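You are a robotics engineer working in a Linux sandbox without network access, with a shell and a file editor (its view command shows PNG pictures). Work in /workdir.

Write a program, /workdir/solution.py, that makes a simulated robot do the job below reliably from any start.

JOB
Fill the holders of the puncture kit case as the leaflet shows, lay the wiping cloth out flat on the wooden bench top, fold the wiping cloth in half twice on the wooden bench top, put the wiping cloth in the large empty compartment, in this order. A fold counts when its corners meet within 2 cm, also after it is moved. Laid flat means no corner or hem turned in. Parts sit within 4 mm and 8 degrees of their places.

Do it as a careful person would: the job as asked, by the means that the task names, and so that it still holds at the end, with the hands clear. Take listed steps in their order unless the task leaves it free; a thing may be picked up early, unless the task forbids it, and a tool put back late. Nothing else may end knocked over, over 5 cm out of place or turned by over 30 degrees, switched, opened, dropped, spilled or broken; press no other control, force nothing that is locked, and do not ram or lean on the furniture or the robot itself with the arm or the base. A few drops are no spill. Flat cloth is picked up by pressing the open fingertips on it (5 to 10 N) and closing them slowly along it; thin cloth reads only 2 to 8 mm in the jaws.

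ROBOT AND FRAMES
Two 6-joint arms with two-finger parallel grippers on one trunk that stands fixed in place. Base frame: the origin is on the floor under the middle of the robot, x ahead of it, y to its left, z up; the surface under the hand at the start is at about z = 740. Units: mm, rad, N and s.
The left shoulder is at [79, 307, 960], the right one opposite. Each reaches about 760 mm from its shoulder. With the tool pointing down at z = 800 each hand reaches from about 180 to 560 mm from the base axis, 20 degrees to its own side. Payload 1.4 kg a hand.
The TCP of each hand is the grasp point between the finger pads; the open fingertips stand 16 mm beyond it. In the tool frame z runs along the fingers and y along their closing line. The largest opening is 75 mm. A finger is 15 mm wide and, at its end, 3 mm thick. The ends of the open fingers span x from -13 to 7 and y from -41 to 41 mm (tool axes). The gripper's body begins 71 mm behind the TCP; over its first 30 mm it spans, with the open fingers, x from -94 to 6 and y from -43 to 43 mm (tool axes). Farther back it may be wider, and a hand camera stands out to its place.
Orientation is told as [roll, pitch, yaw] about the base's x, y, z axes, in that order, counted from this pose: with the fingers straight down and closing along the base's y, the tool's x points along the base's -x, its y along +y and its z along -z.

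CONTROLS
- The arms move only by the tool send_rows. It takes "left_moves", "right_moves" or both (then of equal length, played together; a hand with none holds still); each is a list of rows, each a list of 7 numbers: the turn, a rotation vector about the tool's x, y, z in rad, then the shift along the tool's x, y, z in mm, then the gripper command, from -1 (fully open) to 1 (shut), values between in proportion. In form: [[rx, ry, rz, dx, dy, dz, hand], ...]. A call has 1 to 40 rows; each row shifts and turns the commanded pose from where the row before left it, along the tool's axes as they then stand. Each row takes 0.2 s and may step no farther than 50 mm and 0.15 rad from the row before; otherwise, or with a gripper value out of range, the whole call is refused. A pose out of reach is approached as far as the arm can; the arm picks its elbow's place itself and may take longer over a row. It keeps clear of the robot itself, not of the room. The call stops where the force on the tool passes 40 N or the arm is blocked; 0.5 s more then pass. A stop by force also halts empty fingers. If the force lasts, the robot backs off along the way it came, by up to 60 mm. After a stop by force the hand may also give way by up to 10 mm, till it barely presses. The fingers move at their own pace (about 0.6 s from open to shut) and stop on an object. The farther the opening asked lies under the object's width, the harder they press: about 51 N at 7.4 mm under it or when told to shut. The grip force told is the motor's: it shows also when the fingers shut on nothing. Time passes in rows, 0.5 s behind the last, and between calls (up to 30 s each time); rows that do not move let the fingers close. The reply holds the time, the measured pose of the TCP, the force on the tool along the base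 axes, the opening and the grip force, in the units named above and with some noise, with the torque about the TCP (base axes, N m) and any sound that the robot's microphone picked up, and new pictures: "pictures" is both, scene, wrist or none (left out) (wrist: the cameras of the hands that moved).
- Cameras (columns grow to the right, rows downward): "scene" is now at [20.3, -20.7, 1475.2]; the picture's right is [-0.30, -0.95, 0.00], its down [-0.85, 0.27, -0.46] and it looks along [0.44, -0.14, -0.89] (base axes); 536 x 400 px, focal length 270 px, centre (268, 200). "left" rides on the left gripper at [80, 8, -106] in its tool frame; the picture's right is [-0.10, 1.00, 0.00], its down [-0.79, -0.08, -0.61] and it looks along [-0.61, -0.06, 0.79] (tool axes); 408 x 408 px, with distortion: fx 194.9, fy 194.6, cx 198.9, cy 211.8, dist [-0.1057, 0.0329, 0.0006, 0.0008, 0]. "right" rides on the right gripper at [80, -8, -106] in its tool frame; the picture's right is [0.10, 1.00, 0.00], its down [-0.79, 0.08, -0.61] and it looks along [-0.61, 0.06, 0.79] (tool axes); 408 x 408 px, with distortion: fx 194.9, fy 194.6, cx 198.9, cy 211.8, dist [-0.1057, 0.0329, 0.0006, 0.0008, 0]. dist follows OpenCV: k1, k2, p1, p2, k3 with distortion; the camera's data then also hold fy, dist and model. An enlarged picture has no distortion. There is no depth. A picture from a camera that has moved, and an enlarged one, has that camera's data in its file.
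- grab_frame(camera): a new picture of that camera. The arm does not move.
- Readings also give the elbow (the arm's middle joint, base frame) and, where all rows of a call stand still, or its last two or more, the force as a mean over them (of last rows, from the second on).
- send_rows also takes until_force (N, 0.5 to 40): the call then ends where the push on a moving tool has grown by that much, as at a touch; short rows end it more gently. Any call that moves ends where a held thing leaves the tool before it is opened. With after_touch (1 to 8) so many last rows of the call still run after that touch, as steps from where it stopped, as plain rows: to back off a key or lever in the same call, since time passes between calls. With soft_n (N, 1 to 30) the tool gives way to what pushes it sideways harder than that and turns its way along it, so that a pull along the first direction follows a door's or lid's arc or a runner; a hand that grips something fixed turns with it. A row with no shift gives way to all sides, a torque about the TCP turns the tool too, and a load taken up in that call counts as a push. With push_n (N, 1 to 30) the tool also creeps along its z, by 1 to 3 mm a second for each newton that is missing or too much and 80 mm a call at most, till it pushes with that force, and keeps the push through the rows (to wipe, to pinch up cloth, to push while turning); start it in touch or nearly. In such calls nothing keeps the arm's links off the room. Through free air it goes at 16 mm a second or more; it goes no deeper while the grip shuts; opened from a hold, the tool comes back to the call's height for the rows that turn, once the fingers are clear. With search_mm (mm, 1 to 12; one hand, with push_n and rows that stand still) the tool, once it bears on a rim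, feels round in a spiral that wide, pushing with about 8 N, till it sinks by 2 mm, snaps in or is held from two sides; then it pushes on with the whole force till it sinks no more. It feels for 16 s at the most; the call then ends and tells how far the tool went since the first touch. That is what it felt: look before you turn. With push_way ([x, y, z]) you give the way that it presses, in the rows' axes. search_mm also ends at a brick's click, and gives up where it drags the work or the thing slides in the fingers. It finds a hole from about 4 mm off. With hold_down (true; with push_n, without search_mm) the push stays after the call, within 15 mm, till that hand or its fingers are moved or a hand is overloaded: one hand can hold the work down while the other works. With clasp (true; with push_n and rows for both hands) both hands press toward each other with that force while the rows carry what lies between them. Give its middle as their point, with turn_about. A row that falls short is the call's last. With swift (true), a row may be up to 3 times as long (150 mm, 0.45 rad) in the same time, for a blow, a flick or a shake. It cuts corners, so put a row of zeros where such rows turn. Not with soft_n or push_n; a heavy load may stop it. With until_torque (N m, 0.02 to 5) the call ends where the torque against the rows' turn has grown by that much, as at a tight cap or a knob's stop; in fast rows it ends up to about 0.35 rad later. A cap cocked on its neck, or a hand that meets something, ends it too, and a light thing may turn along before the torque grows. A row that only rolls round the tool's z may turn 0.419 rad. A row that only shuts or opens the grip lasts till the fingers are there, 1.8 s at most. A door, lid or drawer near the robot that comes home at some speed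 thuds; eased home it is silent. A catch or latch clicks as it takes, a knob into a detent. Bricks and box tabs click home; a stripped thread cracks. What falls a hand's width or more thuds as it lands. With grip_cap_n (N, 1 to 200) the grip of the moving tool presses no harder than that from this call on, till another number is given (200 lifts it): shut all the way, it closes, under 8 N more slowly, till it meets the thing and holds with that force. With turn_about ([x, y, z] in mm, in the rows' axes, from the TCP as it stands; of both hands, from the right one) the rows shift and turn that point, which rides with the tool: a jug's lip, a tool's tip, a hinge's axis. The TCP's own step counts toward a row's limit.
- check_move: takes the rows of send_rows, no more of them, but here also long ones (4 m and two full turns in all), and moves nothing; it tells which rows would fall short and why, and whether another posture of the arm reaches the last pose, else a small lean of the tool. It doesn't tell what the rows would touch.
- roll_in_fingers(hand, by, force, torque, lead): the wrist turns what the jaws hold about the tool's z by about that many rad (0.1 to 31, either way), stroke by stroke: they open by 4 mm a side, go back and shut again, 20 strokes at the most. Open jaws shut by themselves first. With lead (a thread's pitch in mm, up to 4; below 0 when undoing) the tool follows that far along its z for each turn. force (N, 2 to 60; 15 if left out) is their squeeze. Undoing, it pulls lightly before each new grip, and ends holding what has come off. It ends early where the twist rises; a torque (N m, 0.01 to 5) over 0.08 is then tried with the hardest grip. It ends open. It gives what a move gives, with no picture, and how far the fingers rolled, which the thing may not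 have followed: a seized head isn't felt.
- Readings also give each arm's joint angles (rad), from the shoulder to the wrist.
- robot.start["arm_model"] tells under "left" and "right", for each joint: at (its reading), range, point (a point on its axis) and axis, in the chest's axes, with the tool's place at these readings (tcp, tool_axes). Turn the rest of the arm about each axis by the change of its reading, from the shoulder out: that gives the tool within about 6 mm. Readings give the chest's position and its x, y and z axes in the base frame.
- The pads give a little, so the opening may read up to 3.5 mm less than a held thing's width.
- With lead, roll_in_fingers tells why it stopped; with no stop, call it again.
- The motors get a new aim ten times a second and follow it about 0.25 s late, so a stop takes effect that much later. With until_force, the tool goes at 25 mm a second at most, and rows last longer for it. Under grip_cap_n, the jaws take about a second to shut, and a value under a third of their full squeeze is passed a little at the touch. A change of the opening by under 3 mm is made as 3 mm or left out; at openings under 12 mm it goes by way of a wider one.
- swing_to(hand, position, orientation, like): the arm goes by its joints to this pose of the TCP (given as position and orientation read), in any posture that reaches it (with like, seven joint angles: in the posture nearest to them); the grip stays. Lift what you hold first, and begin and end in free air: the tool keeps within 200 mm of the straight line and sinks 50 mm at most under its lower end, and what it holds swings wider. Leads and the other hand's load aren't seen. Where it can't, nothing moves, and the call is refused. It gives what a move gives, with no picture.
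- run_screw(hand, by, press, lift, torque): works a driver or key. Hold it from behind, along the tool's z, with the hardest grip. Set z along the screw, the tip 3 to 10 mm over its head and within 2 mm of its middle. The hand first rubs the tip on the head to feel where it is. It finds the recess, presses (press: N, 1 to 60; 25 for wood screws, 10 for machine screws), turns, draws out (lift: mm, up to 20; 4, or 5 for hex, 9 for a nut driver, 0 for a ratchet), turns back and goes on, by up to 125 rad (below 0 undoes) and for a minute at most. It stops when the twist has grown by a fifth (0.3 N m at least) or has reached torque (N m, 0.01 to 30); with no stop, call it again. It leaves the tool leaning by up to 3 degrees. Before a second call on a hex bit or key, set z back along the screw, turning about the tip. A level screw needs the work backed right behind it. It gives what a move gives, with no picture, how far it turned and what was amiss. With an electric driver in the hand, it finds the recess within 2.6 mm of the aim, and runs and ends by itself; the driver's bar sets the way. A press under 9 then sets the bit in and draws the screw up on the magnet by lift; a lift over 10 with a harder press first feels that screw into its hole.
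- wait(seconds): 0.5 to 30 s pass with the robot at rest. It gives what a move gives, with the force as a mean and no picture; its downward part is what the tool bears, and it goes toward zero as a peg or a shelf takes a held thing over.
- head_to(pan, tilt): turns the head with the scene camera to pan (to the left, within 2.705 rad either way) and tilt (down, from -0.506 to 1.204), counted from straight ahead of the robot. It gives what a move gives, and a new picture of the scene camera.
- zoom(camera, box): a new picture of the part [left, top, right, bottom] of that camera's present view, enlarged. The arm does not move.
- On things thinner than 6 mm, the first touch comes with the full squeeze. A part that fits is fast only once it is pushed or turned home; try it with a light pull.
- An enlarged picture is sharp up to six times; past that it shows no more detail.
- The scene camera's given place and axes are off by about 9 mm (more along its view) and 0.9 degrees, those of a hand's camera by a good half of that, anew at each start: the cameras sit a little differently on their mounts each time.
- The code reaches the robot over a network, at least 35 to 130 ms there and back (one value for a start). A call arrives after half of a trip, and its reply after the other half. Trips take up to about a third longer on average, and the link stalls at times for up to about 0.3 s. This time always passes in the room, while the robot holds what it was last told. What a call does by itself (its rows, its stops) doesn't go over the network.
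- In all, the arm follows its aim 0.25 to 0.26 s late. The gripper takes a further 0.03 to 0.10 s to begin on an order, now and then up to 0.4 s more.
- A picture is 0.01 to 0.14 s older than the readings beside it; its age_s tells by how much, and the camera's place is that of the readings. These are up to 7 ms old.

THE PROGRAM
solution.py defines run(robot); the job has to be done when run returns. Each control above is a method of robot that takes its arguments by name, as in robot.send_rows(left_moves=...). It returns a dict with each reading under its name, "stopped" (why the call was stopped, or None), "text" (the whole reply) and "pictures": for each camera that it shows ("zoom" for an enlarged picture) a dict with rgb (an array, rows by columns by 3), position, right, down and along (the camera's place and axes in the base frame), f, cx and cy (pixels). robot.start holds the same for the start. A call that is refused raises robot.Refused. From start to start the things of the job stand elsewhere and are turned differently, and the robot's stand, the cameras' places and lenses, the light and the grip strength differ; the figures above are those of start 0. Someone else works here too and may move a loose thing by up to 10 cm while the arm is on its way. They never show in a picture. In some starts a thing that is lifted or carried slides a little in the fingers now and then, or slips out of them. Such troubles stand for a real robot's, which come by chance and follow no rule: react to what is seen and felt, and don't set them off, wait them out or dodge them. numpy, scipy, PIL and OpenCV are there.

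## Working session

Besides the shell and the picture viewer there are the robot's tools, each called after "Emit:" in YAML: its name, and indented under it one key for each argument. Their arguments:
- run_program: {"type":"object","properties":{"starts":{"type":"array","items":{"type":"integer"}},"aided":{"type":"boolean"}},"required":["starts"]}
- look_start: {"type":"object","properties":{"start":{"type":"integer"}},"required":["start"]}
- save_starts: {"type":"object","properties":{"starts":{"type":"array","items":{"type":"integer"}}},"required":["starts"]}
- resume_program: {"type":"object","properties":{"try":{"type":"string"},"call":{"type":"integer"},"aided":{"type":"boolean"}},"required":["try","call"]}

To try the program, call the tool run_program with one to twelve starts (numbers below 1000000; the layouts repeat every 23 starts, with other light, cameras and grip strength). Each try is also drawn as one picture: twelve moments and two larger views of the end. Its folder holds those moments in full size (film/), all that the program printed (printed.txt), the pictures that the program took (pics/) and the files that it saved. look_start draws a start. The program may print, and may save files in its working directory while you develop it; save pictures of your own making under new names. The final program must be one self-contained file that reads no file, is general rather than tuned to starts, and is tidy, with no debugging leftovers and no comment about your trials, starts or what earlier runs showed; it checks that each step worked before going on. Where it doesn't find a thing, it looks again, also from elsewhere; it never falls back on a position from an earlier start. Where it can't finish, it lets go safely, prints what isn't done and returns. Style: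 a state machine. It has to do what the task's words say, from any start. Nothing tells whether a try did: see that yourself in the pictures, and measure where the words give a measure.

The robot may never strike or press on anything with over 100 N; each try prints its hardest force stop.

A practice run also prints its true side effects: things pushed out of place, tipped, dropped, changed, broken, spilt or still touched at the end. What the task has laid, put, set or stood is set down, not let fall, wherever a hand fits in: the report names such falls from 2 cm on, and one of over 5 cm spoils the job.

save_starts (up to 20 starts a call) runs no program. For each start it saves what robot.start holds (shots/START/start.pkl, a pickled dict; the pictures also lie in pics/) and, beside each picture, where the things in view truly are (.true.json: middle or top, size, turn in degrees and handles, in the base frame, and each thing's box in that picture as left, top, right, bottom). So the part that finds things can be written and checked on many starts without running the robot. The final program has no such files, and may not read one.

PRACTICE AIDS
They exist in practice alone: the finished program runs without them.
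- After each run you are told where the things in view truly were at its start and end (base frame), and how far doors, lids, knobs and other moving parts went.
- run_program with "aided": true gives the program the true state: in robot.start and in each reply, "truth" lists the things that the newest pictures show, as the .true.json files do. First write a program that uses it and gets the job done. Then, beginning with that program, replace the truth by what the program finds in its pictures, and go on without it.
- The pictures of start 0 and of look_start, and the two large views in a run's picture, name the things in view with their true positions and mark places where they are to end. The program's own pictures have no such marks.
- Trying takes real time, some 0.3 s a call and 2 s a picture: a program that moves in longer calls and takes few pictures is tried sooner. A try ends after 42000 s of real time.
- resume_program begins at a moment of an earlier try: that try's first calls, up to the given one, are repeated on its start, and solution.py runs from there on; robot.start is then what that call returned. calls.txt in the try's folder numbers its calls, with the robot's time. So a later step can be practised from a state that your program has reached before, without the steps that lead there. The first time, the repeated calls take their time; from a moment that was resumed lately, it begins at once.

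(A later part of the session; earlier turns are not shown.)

View /workdir/tmp/m.png

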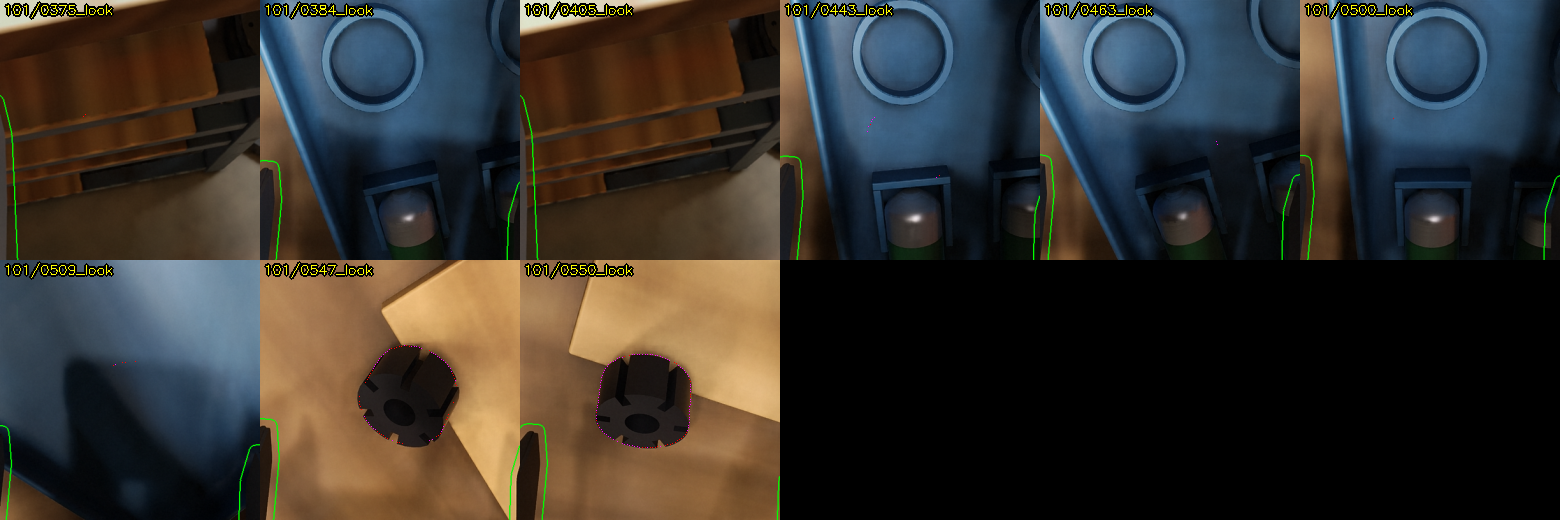

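```bash
cd /workdir && ls src && wc -l src/*
```

```text
00_head.py
10_arm.py
20_view.py
30_case.py
35_board.py
40_parts.py
50_cloth.py
55_layout.py
60_calib.py
70_rig.py
80_job.py
82_planner.py
83_filler.py
85_clothhands.py
87_clothwork.py
90_machine.py
   105 src/00_head.py
   140 src/10_arm.py
   214 src/20_view.py
   142 src/30_case.py
    42 src/35_board.py
   236 src/40_parts.py
   199 src/50_cloth.py
    69 src/55_layout.py
   132 src/60_calib.py
   260 src/70_rig.py
   126 src/80_job.py
   122 src/82_planner.py
   370 src/83_filler.py
   218 src/85_clothhands.py
   286 src/87_clothwork.py
   151 src/90_machine.py
  2812 total
```

```bash
cd /workdir && cat src/70*.py
```

```text
# ----------------------------------------------------------------------------- the robot

GIVE = 2.0  # mm that a hand yields to a newton


class Setback(Exception):
    """A step did not come out as it should."""


def other(hand):
    return "right" if hand == "left" else "left"


class Rig:
    """The robot's controls in terms of true poses."""

    def __init__(self, robot):
        self.robot = robot
        self.last = robot.start
        self.aim = {hand: self.reading(hand) for hand in HANDS}
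        self.astray = dict.fromkeys(HANDS, False)
        self.jaws = {hand: min(self.width(hand), 75.0) for hand in HANDS}
        self.whole = {camera: View(self._frame(camera)) for camera in ("scene", *HANDS)}
        self.calibration = Calibration({hand: inverse(self.reading(hand)) @ self.whole[hand].told for hand in HANDS})

    # Readings

    def reading(self, hand):
        turn = Rotation.from_euler("xyz", self.last[hand + "_orientation"]).as_matrix()
        return pose(turn @ DOWN, self.last[hand + "_position"])

    def at(self, hand):
        return self.calibration.tool(hand, self.reading(hand))

    def aimed(self, hand):
        return self.calibration.tool(hand, self.aim[hand])

    def width(self, hand):
        return self.last[hand + "_grip_width"]

    def force(self, hand):
        return np.array(self.last[hand + "_wrist_force"])

    def margin(self, hand, T, room=0.0):
        """The joints' margin at a pose, and so many mm farther from the shoulder."""
        reading = self.calibration.reading_for(hand, T)
        beyond = shifted(reading, rot(EZ * bearing(hand, T[:3, 3])) @ EX * room)
        return min(reach_margin(hand, reading), reach_margin(hand, beyond))

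    # Pictures

    def _frame(self, camera):
        return self.robot.grab_frame(camera=camera)["pictures"][camera]

    def _view(self, camera, picture):
        view = View(picture)
        view.pose = self.calibration.camera(camera, view.told)
        if camera == "scene":
            view.hide([DECK] + [solid for hand in HANDS for solid in self._arm_solids(hand)])
        else:
            tool = view.pose @ inverse(self.calibration.mount(camera))
            view.hide([apply(tool, s) for s in finger_solids(self.width(camera)) + [PALM]],
                      int(1 + 1.5 * view.scale_at(tool[:3, 3])))
        return view

    def _arm_solids(self, hand):
        frames = link_frames(hand, joints(hand, self.reading(hand)))
        ball = 55 * np.r_[circle(1, 0, 8), circle(0.7, 0.7, 8), circle(0.7, -0.7, 8)]
        tool = self.at(hand)
        spine = [f[:3, 3] for f in frames[1:5]] + [apply(tool, [-44, 0, -110])]
        camera = apply(tool, self.calibration.mount(hand)[:3, 3])
        return ([np.r_[ball + a, ball + b] for a, b in zip(spine, spine[1:])]
                + [apply(tool, s) for s in finger_solids(self.width(hand)) + [PALM]]
                + [np.r_[ball * 0.35 + camera, ball * 0.35 + spine[-1]]])

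    def look(self, camera):
        self.whole[camera] = self._view(camera, self._frame(camera))
        return self.whole[camera]

    def turn_head(self, pan, tilt):
        self.robot.head_to(pan=float(pan), tilt=float(tilt))
        return self.look("scene")

    def zoom(self, camera, box):
        picture = self.robot.zoom(camera=camera, box=[int(round(b)) for b in box])["pictures"]["zoom"]
        return self._view(camera, picture)

    def zoom_on(self, points, margin, camera="scene"):
        """An enlarged picture of some points and so many mm around them."""
        view = copy(self.whole[camera])
        told = view.told if camera == "scene" else self.reading(camera) @ self.calibration.mounts[camera]
        view.pose = self.calibration.camera(camera, told)
        ring = circle(margin, 0, 8) @ view.pose[:3, :3].T
        pixels = view.project(np.reshape(points, (-1, 1, 3)) + ring).reshape(-1, 2)
        low = np.clip(pixels.min(0), 0, view.size - 30)
        return self.zoom(camera, np.r_[low, np.clip(pixels.max(0), low + 30, view.size)])

    # Moves

    def _rows(self, hand, start, end, count):
        turn = rotvec(start[:3, :3].T @ end[:3, :3]) / count
        shift = start[:3, :3].T @ (end[:3, 3] - start[:3, 3]) / count
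        return [[*turn, *(rot(-turn * k) @ shift), 1 - self.jaws[hand] / 37.5] for k in range(count)]

    def send(self, rows, loaded=False, **options):
        """Play rows for one or both hands; gives why they were stopped, or None.

        The commanded poses are kept track of, and set right by the readings unless a load
        holds the hands off them.
        """
        for first in range(0, max(map(len, rows.values())), 40):
            batch = {hand: [[float(x) for x in row] for row in own[first:first + 40]]
                     for hand, own in rows.items()}
            self.last = self.robot.send_rows(**{h + "_moves": r for h, r in batch.items()}, **options)
            stopped = self.last["stopped"] or next(
                (f"{key}: {why}" for key, why in self.last.items() if "out of reach" in key), None)
            for hand, own in batch.items():
                for row in own:
                    self.aim[hand] = stepped(self.aim[hand], row[:6])
                lag = step_between(self.aim[hand], self.reading(hand))
                trace("lag", hand, lag * [57, 57, 57, 1, 1, 1], self.force(hand), list(options), stopped, level=2)
                self.astray[hand] = np.linalg.norm(lag[3:]) > 7 or np.linalg.norm(lag[:3]) > 0.04
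                if stopped or "push_n" in options:
                    self.aim[hand] = self.reading(hand)
                    if not stopped:
                        way = np.array(options["push_way"]) * GIVE * options["push_n"]
                        self.aim[hand] = stepped(self.aim[hand], np.r_[0, 0, 0, way])
                elif not loaded:
                    self.aim[hand] = stepped(self.aim[hand], lag * (1.0 if self.astray[hand] else 0.25))
            if stopped:
                break
        return stopped

    def move(self, paths, speed=150.0, rest=0, **options):
        """Take hands through equally long lists of poses, at so many mm a second."""
        aims = {hand: [self.aim[hand]] + [self.calibration.reading_for(hand, T) for T in path]
                for hand, path in paths.items()}
        rows = {hand: [] for hand in paths}
        for k in range(len(next(iter(paths.values())))):
            steps = np.array([step_between(a[k], a[k + 1]) for a in aims.values()])
            count = int(np.ceil(max(np.linalg.norm(steps[:, 3:], axis=1).max() / (0.2 * speed),
                                    np.linalg.norm(steps[:, :3], axis=1).max() / 0.145, 1)))
            for hand, a in aims.items():
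                rows[hand] += self._rows(hand, a[k], a[k + 1], count)
        for hand in rows:
            rows[hand] += self.still(hand, rest)
        return self.send(rows, **options)

    def passed(self, paths):
        """How many poses of their paths the hands have left behind."""
        misses = sum(np.linalg.norm([step_between(T, self.at(hand)) * [100, 100, 100, 1, 1, 1] for T in path], axis=1)
                     for hand, path in paths.items())
        return int(misses.argmin()) + 1

    def go(self, paths, speed=150.0, rest=0, loaded=False):
        """As move, for a way that has to be free. Where a joint comes to its end on the way, the hands go on from there."""
        stopped = self.move(paths, speed, rest, loaded=loaded)
        for _ in range(4):
            if stopped and "out of reach" in stopped:
                paths = {hand: path[min(self.passed(paths), len(path) - 1):] for hand, path in paths.items()}
                stopped = self.move(paths, speed, rest, loaded=loaded)
        if not stopped and not loaded and any(self.astray[hand] for hand in paths):
            stopped = self.move({hand: path[-1:] for hand, path in paths.items()}, speed, rest)
        if stopped:
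            raise Setback(f"a move was stopped: {stopped}")

    def ease(self, hand, target, tolerance, step=50.0):
        """Work the soft arm onto a nearby pose, correcting its aim by the readings.

        It sinks by a step at most at a time, and only while it is about over the pose.
        """
        for _ in range(16):
            over = self.above(hand, target, max(self.at(hand)[2, 3] - target[2, 3], 0))
            goal = self.calibration.reading_for(hand, shifted(target, EX * (over - target)[0, 3]))
            now = self.reading(hand)
            turn, way = step_between(now, goal)[:3], goal[:3, 3] - now[:3, 3]
            aside = np.linalg.norm(np.r_[way[:2], turn * [25, 25, 50]])
            trace("ease", way, aside, level=2)
            if aside < tolerance and abs(way[2]) < 0.8 + tolerance:
                return
            way[2] = max(way[2], -step * min(tolerance / aside, 1) ** 2)
            count = int(np.linalg.norm(np.r_[way / 10, turn / 0.1])) + 1
            aim = shifted(stepped(self.aim[hand], np.r_[turn, 0, 0, 0]), way)
            stopped = self.send({hand: self._rows(hand, self.aim[hand], aim, count) + self.still(hand, 1)}, loaded=True)
            if stopped or np.linalg.norm(self.aim[hand][:3, 3] - self.reading(hand)[:3, 3]) > 10:
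                return

    def still(self, hand, count):
        return [[0.0] * 6 + [1 - self.jaws[hand] / 37.5]] * count

    def set_jaws(self, hand, opening, rows=1, **options):
        """Bring the fingers to an opening, evenly over so many rows."""
        widths = np.linspace(min(self.width(hand), 75.0), opening, rows + 1)[1:]
        self.jaws[hand] = opening
        return self.send({hand: [[0.0] * 6 + [min(1 - w / 37.5, 1.0)] for w in widths]}, **options)

    def work_jaws(self, opening, targets, **options):
        """Open or shut the fingers slowly while the hands go to poses."""
        for _ in range(4):
            starts = {hand: min(self.width(hand), 75.0) for hand in targets}
            count = max(3, *(int(abs(opening - start) / 4.5) for start in starts.values()))
            rows = {}
            for hand, target in targets.items():
                self.jaws[hand] = opening
                steps = self._rows(hand, self.aim[hand], self.calibration.reading_for(hand, target), count)
                widths = np.linspace(starts[hand], opening, count + 1)[1:]
                rows[hand] = [step[:6] + [1 - width / 37.5] for step, width in zip(steps, widths)]
            if not self.send(rows, loaded=True, **options):
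                break

    def route(self, hand, target, height, start=None):
        """Poses that lead up to a height, across it by the joints, and down to a target."""
        start = self.at(hand) if start is None else start
        ends = [self.raised(hand, T, height) for T in (start, target)]
        first, last = (joints(hand, self.leaned(hand, self.off_deck(hand, T), 0.05)) for T in ends)
        path = [start, self.off_deck(hand, start, self.width(hand), 10.0), ends[0]]
        for q in np.linspace(first, last, int(np.abs(last - first).max() / 0.5) + 2):
            T = link_frames(hand, q)[-1]
            T[2, 3] = max(T[2, 3], min(ends[0][2, 3], ends[1][2, 3]))
            path.append(self.leaned(hand, self.off_deck(hand, T), 0.03))
        path += [ends[1], target]
        return [T for before, T in zip(path, path[1:-1])
                if min(np.abs(T - before).max(), np.abs(T - target).max()) > 3] + [target]

    def off_deck(self, hand, T, opening=75.0, room=15.0):
        """T moved ahead until the hand keeps that far from the deck."""
        reading = self.calibration.reading_for(hand, T)
        ahead = next(x for x in range(0, 900, 3) if deck_margin(shifted(reading, EX * x), opening) >= room)
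        return shifted(T, EX * ahead)

    def above(self, hand, T, rise):
        """The pose so many mm over T, or a little ahead of that where the deck is in the way."""
        return self.off_deck(hand, shifted(T, EZ * rise), max(self.jaws[hand], self.width(hand)), min(5 + rise / 2, 12))

    def leaned(self, hand, T, margin=0.12):
        """T leaning outward as far as the arm's joints need for that margin."""
        across = rot(EZ * bearing(hand, T[:3, 3])) @ EY
        for lean in np.arange(0, 0.65, 0.1):
            leaning = pose(rot(-across * lean) @ T[:3, :3], T[:3, 3])
            if joint_margin(hand, self.calibration.reading_for(hand, leaning)) > margin:
                return leaning
        return T

    def raised(self, hand, T, height):
        """T lifted to a height, as the arm can take it there."""
        if T[2, 3] >= height:
            return T
        margin = min(0.12, joint_margin(hand, self.calibration.reading_for(hand, T)))
        leaning = self.leaned(hand, self.above(hand, T, height - T[2, 3]), margin)
        return self.above(hand, pose(leaning[:3, :3], T[:3, 3]), height - T[2, 3])

    def travel(self, hand, target, height=870.0, speed=200.0, rest=0):
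        self.go({hand: self.route(hand, target, height)}, speed, rest)

    def park(self, *hands):
        for hand in hands:
            if np.linalg.norm(self.at(hand)[:3, 3] - PARKED[hand][:3, 3]) > 50:
                self.travel(hand, PARKED[hand], 900.0, 240.0)
```

```bash
cd /workdir && cat src/40*.py
```

```text
# ----------------------------------------------------------------------------- the parts
# A part's frame lies in its middle. Round parts have z as their axis; the fingers close along y.

class Solid:
    """A convex piece of a part, of one colour."""

    def __init__(self, colour, points):
        self.colour, self.points = colour, np.asarray(points, float)
        self.middle = self.points.mean(0)
        self.planes = np.unique(np.round(ConvexHull(self.points).equations, 5), axis=0)

    def top(self, T):
        """The corners of its faces that look upward."""
        planes = self.planes[self.planes[:, :3] @ T[2, :3] > 0.4]
        return self.points[(np.abs(self.points @ planes[:, :3].T + planes[:, 3]) < 0.01).any(1)]

    def blocks(self, points, eye):
        """Which points it hides from an eye."""
        rate = unit(eye - points) @ self.planes[:, :3].T + 1e-9
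        crossing = -(points @ self.planes[:, :3].T + self.planes[:, 3] + 0.15) / rate
        return np.where(rate < 0, crossing, 0).max(1) < np.where(rate > 0, crossing, np.inf).min(1)


def lathed(colour, *profile):
    return Solid(colour, np.concatenate([circle(radius, z) for z, radius in profile]))


def slabs(colour, width, *sections):
    """A bar, piece by piece, from its sections: x, bottom, top."""
    return [Solid(colour, [[x, y * width / 2, z] for x, *ends in pair for z in ends for y in (-1, 1)])
            for pair in zip(sections, sections[1:])]


UPRIGHT, LYING = np.eye(3), rot(EY * np.pi / 2)


class Kind:
    """A kind of part: its shape, the ways it can rest, where it is gripped and where it belongs.

    The first solid has the colour by which it is found; the first stance is the one in its holder.
    The fingertips go `sink` below the first free one of the points `grips`.
    A fit that scores under `doubtful` is not believed.
    """

    def __init__(self, name, solids, stances, holders, grips, sink, doubtful=0.45, is_round=True):
        self.name, self.solids, self.stances, self.is_round = name, solids, stances, is_round
        self.grips, self.sink, self.colour = np.array(grips, float), sink, solids[0].colour
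        self.doubtful = doubtful
        self.corners = np.concatenate([solid.points for solid in solids])
        self.width = np.ptp(self.corners[:, 1])
        self.radius = np.linalg.norm(self.corners, axis=1).max()
        self.seats = [self.resting(stances[0], 0.0, [x, y, CASE_FLOOR]) for x, y in holders]
        cells = np.stack(np.meshgrid(*(np.linspace(-h, h, int(h / 3) + 2) for h in self.corners.max(0))), -1)
        cells = cells.reshape(-1, 3)
        inside = [(cells @ s.planes[:, :3].T + s.planes[:, 3]).max(1) < 1 for s in solids]
        self.cloud = cells[np.any(inside, 0)]

    def resting(self, stance, yaw, ground):
        return pose(rot(EZ * yaw) @ stance, ground - EZ * (self.corners @ stance[2]).min())

    def spins_freely(self, R):
        return self.is_round and abs(R[2, 2]) > 0.7

    def lean(self, T, stance=None):
        """The least turn that takes a pose into a stance, by default the one in the holder."""
        stance = self.stances[0] if stance is None else stance
        if self.is_round and not self.spins_freely(stance):
            return turn_between(T[:3, 2], level(heading(T[:3, 2])))
        return turn_between(T[:3, :3] @ stance[2], EZ)

    def turn_onto(self, T, seat):
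        """The least turn that makes a pose lie like a seat."""
        return turn_between(T[:3, 2], seat[:3, 2]) if self.is_round else rotvec(seat[:3, :3] @ T[:3, :3].T)

    def variants(self, T):
        """The poses that look the same and have their y about level."""
        if not self.is_round:
            return [T]
        start = -np.arctan2(T[2, 1], -T[2, 0])
        spun = [T @ pose(rot(EZ * (start + a)), 0) for a in np.radians(np.arange(0, 360, 15))]
        return [S for S in spun if abs(S[2, 1]) < 0.14]


LEVER = Kind("tyre lever",
             slabs("yellow", 17.3, (-52, -5, 3), (-40, -6, 6), (22, -6, 6), (39, -6, -1), (51, -4, -2.2)),
             [UPRIGHT, rot(EX * np.pi / 2), rot(-EX * np.pi / 2)],
             [(SLOT_X, slot[0]) for slot in SLOTS[:2]], np.outer((0, -7, 7), EX), 2.5,
             doubtful=0.68, is_round=False)
CARTRIDGE = Kind("gas cartridge",
                 [lathed("green", (-24.5, 11.1), (8.2, 11.1)),
                  lathed("pale", (-43, 0.5), (-42.2, 4.2), (-39.8, 7.8), (-36.2, 10.2), (-32, 11), (-24.5, 11)),
                  lathed("pale", (8.2, 11), (16.8, 11), (21.7, 9), (30, 4.4)), lathed("pale", (30, 4.4), (43, 4.5))],
                 [LYING], [(SLOT_X, slot[0]) for slot in SLOTS[2:]], np.outer((-2, -8, 5), EZ), 5.5)
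TIN = Kind("patch tin", [lathed("red", (3, 23), (10, 23), (11, 22)), lathed(None, (-11, 22.5), (3, 22.5))],
           [UPRIGHT], [(RING_X, RINGS[0][0])], [(0, 0, 0)], 1.0)
KEY = Kind("spoke key", [lathed("grey", (-8, 15.9), (8, 15.9))],
           [UPRIGHT, LYING], [(RING_X, RINGS[1][0])], [(0, 0, 0)], -0.5)
GLUE = Kind("glue bottle",
            [lathed("orange", (-19.5, 13.2), (2, 13.2)), lathed("orange", (14.4, 7.8), (26, 7.8)),
             lathed("pale", (-26, 12), (-25, 13), (-19.5, 13)), lathed("pale", (2, 13), (7.8, 13), (14.4, 6.6))],
            [UPRIGHT, LYING], [(RING_X, RINGS[2][0])], [(0, 0, -3)], 8.0)
KINDS = (LEVER, CARTRIDGE, TIN, KEY, GLUE)  # in the leaflet's order


def showing(view, kind, T):
    """The corners of what shows of each solid.

    The key's sides mirror the case, and a lever's are often lost in their own shade.
    """
    whole = {solid: solid.points for solid in kind.solids if solid.colour}
    if kind not in (LEVER, KEY):
        return whole
    tops = {solid: solid.top(T) for solid in kind.solids}
    if kind is KEY:
        around = view.project(T[:3, 3] + circle(25, 0))
        return tops if (sample(view.blueness, around) > 0.08).mean() > 0.3 else whole
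    body, top = (view.cover([apply(T, p) for p in shape.values()]) & (view.clear > 0) for shape in (whole, tops))
    if not top.any() or not (body & ~top).any():
        return whole
    return whole if np.median(view.light[body & ~top]) > 0.35 * np.median(view.light[top]) else tops


def patches(view, shapes, T, border=9.0):
    """Where each colour of a part appears, and the background around it."""
    eye = apply(inverse(T), view.pose[:3, 3])
    masks, taken = {}, view.clear == 0
    for solid in sorted(shapes, key=lambda s: abs(s.middle[2] - eye[2])):
        own = view.cover([apply(T, shapes[solid])])
        masks[solid.colour] = masks.get(solid.colour, False) | own & ~taken
        taken = taken | own
    return masks, view.cover([apply(T, p) for p in shapes.values()], int(border * view.scale_at(T[:3, 3]))) & ~taken


def likeness(view, kind, T):
    """How well the colours in a view agree with a part at a pose, from 0 to 1."""
    masks, around = patches(view, showing(view, kind, T), T)
    around &= ~view.cover([apply(T, solid.points) for solid in kind.solids])
    near = np.any([around, *masks.values()], 0)
    overlaps = [(own & view.colours[c]).sum() / ((own | near & view.colours[c]).sum() + 30) 
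                for c, own in masks.items()]
    return np.mean(overlaps) * min(2.5 * (view.colours["ground"][around].sum() + 1) / (around.sum() + 1), 1)


def part_edges(view, kind, T, reach):
    """The outlines of a part's colours, which are told from their surroundings as they now appear."""
    shapes = showing(view, kind, T)
    masks, around = patches(view, shapes, T)
    near = np.any([around, *masks.values()], 0)
    eye, offsets = apply(inverse(T), view.pose[:3, 3]), np.arange(-reach - 1, reach + 1.2, 0.5)
    belongs, edges = {}, []
    for colour, own in masks.items():
        inside, outside = (ndimage.gaussian_filter(
            np.bincount(view.shades[m], minlength=4096).reshape(16, 16, 16) / (m.sum() + 1), 0.5).ravel()
            for m in (own, near & ~own))
        odds = (inside / (inside + outside + 1e-5)).astype(np.float32)
        belongs[colour] = 0.7 * odds[view.shades] + np.float32(0.3) * view.colours[colour]
        if kind is KEY:  # bridge the slots in its rim
            belongs[colour] = cv2.morphologyEx(belongs[colour], cv2.MORPH_CLOSE, disc(int(2.8 * view.scale_at(T[:3, 3]))))
    for solid in shapes:
        points, pixels, normals = outline(view, T, shapes[solid])
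        keep = view.shows(pixels) & (sample(masks[solid.colour].astype(np.uint8), pixels + 2 * normals) == 0)
        for neighbour in kind.solids:
            keep &= ~neighbour.blocks(points, eye)
        keep &= (kind is not TIN) | (points[:, 2] > 7)  # its lid fades into its mirroring side
        points, pixels, normals = points[keep], pixels[keep], normals[keep]
        fall = sum(-np.sign(d) * profiles(belongs[solid.colour], pixels, normals, offsets + d) for d in (-4, -2, 2, 4))
        before, after = (profiles(view.smooth, pixels, normals, offsets + d) for d in (-1, 1))
        sharpness = np.linalg.norm(after - before, axis=-1) ** 0.3 * (1 - 0.004 * np.abs(offsets))
        found, height = peaks(np.clip(fall, 0, 1.2) * sharpness, offsets)
        edges.append(Edges(view, points, normals, pixels + normals * found[:, None], np.clip(height / 2 - 0.4, 0, 1)))
    return edges


def lid_ring(view, T, reach):
    """The white line that is printed round the tin's lid."""
    points, pixels, normals = outline(view, T, circle(18.0, 11, 64))
    points, pixels, normals = (a[view.shows(pixels)] for a in (points, pixels, normals))
    offsets, gap = np.arange(-reach - 1, reach + 1.2, 0.5), 1.2 * view.scale_at(T[:3, 3]) + 1
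    inner, line, outer = (profiles(view.smooth[..., 1], pixels, normals, offsets + d) for d in (-gap, 0, gap))
    found, height = peaks(line - (inner + outer) / 2 - np.abs(inner - outer) / 4, offsets)
    return [Edges(view, points, normals, pixels + normals * found[:, None], np.clip(height / 10 - 0.5, 0, 1))]


WIDE, CLOSE = (14, 9, 6, 4, 2.5, 1.5, 1.2), (7, 4, 3, 2, 1.2, 1)


def fit_part(view, kind, guess, prior_info, reaches=WIDE):
    """A part's pose in a view, and how well it fits, from 0 to 1. The reaches are in mm."""
    T, scale = guess, view.scale_at(guess[:3, 3])
    for reach in reaches:
        by_ring, reach = kind is TIN and reach < 7, max(reach * scale, 2.0)
        edges = lid_ring(view, T, reach) if by_ring else part_edges(view, kind, T, reach)
        T, _ = solve_pose(T, edges, guess, 12 * prior_info / max(reach / 3, 1) ** 2, reach / 3, not by_ring)
    good, sought = agreement(T, edges, max(0.45 * scale, 1.0), 0.4 * scale)
    return T, np.sqrt(good / max(sought, 20) * likeness(view, kind, T))


def resting_info(T, slant, height):
    """What is known of a part that rests on something: about its slant and its height."""
    to_part = np.kron(np.eye(2), T[:3, :3].T)
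    return to_part @ spread_info([slant, slant, 1.0], [30, 30, height]) @ to_part.T


def blobs(view, kind, z):
    """The middles, as pixels, of patches that have a kind's colour and could be of its size."""
    scale = view.scale_at(view.on_level(view.centre, z))
    coloured, width = view.colours[kind.colour] & (view.clear > 0), kind.width * scale
    found = []
    for closing, opening in ((width / 9, width / 7), (0, width / 3.5)):
        mask = morph(ndimage.binary_fill_holes(morph(coloured, cv2.MORPH_CLOSE, closing)), cv2.MORPH_OPEN, opening)
        for ring in cv2.findContours(mask.astype(np.uint8), cv2.RETR_EXTERNAL, cv2.CHAIN_APPROX_SIMPLE)[0]:
            middle, sides, _ = cv2.minAreaRect(view.on_level(ring[:, 0], z)[:, :2].astype(np.float32))
            new = all(np.linalg.norm(place[:2] - middle) > 7 for place in found)
            whole = (ring > 0).all() and (ring < view.size - 1).all()
            if new and whole and 0.3 * kind.width < min(sides) and 0.42 * kind.radius < max(sides) < 3.2 * kind.radius:
                found.append(at_height(middle, z))
    return [view.project(place) for place in found]


def guesses(view, kind, pixel, ground):
    """The few resting poses that best explain a patch of a kind's colour."""
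    poses = []
    for stance in kind.stances:
        tried = []
        for middle in [s.middle for s in kind.solids if s.colour == kind.colour] if kind.is_round else kind.grips[:1]:
            for yaw in np.radians([0] if kind.spins_freely(stance) else np.arange(0, 360, 10)):
                T = kind.resting(stance, yaw, 0 * EZ)
                anchor = apply(T, middle)
                height = ground(T[:3, 3] + view.on_level(pixel, BENCH_Z + 5 + anchor[2]) - anchor)
                T = shifted(T, view.on_level(pixel, height + anchor[2]) - anchor)
                tried.append((likeness(view, kind, T), yaw, T))
        best = max(tried, key=by_first)
        poses += [best] + sorted((t for t in tried if np.cos(t[1] - best[1]) < 0), key=by_first)[-1:]
    return [T for score, _, T in poses if score > max(0.7 * max(poses, key=by_first)[0], 0.15)]
```

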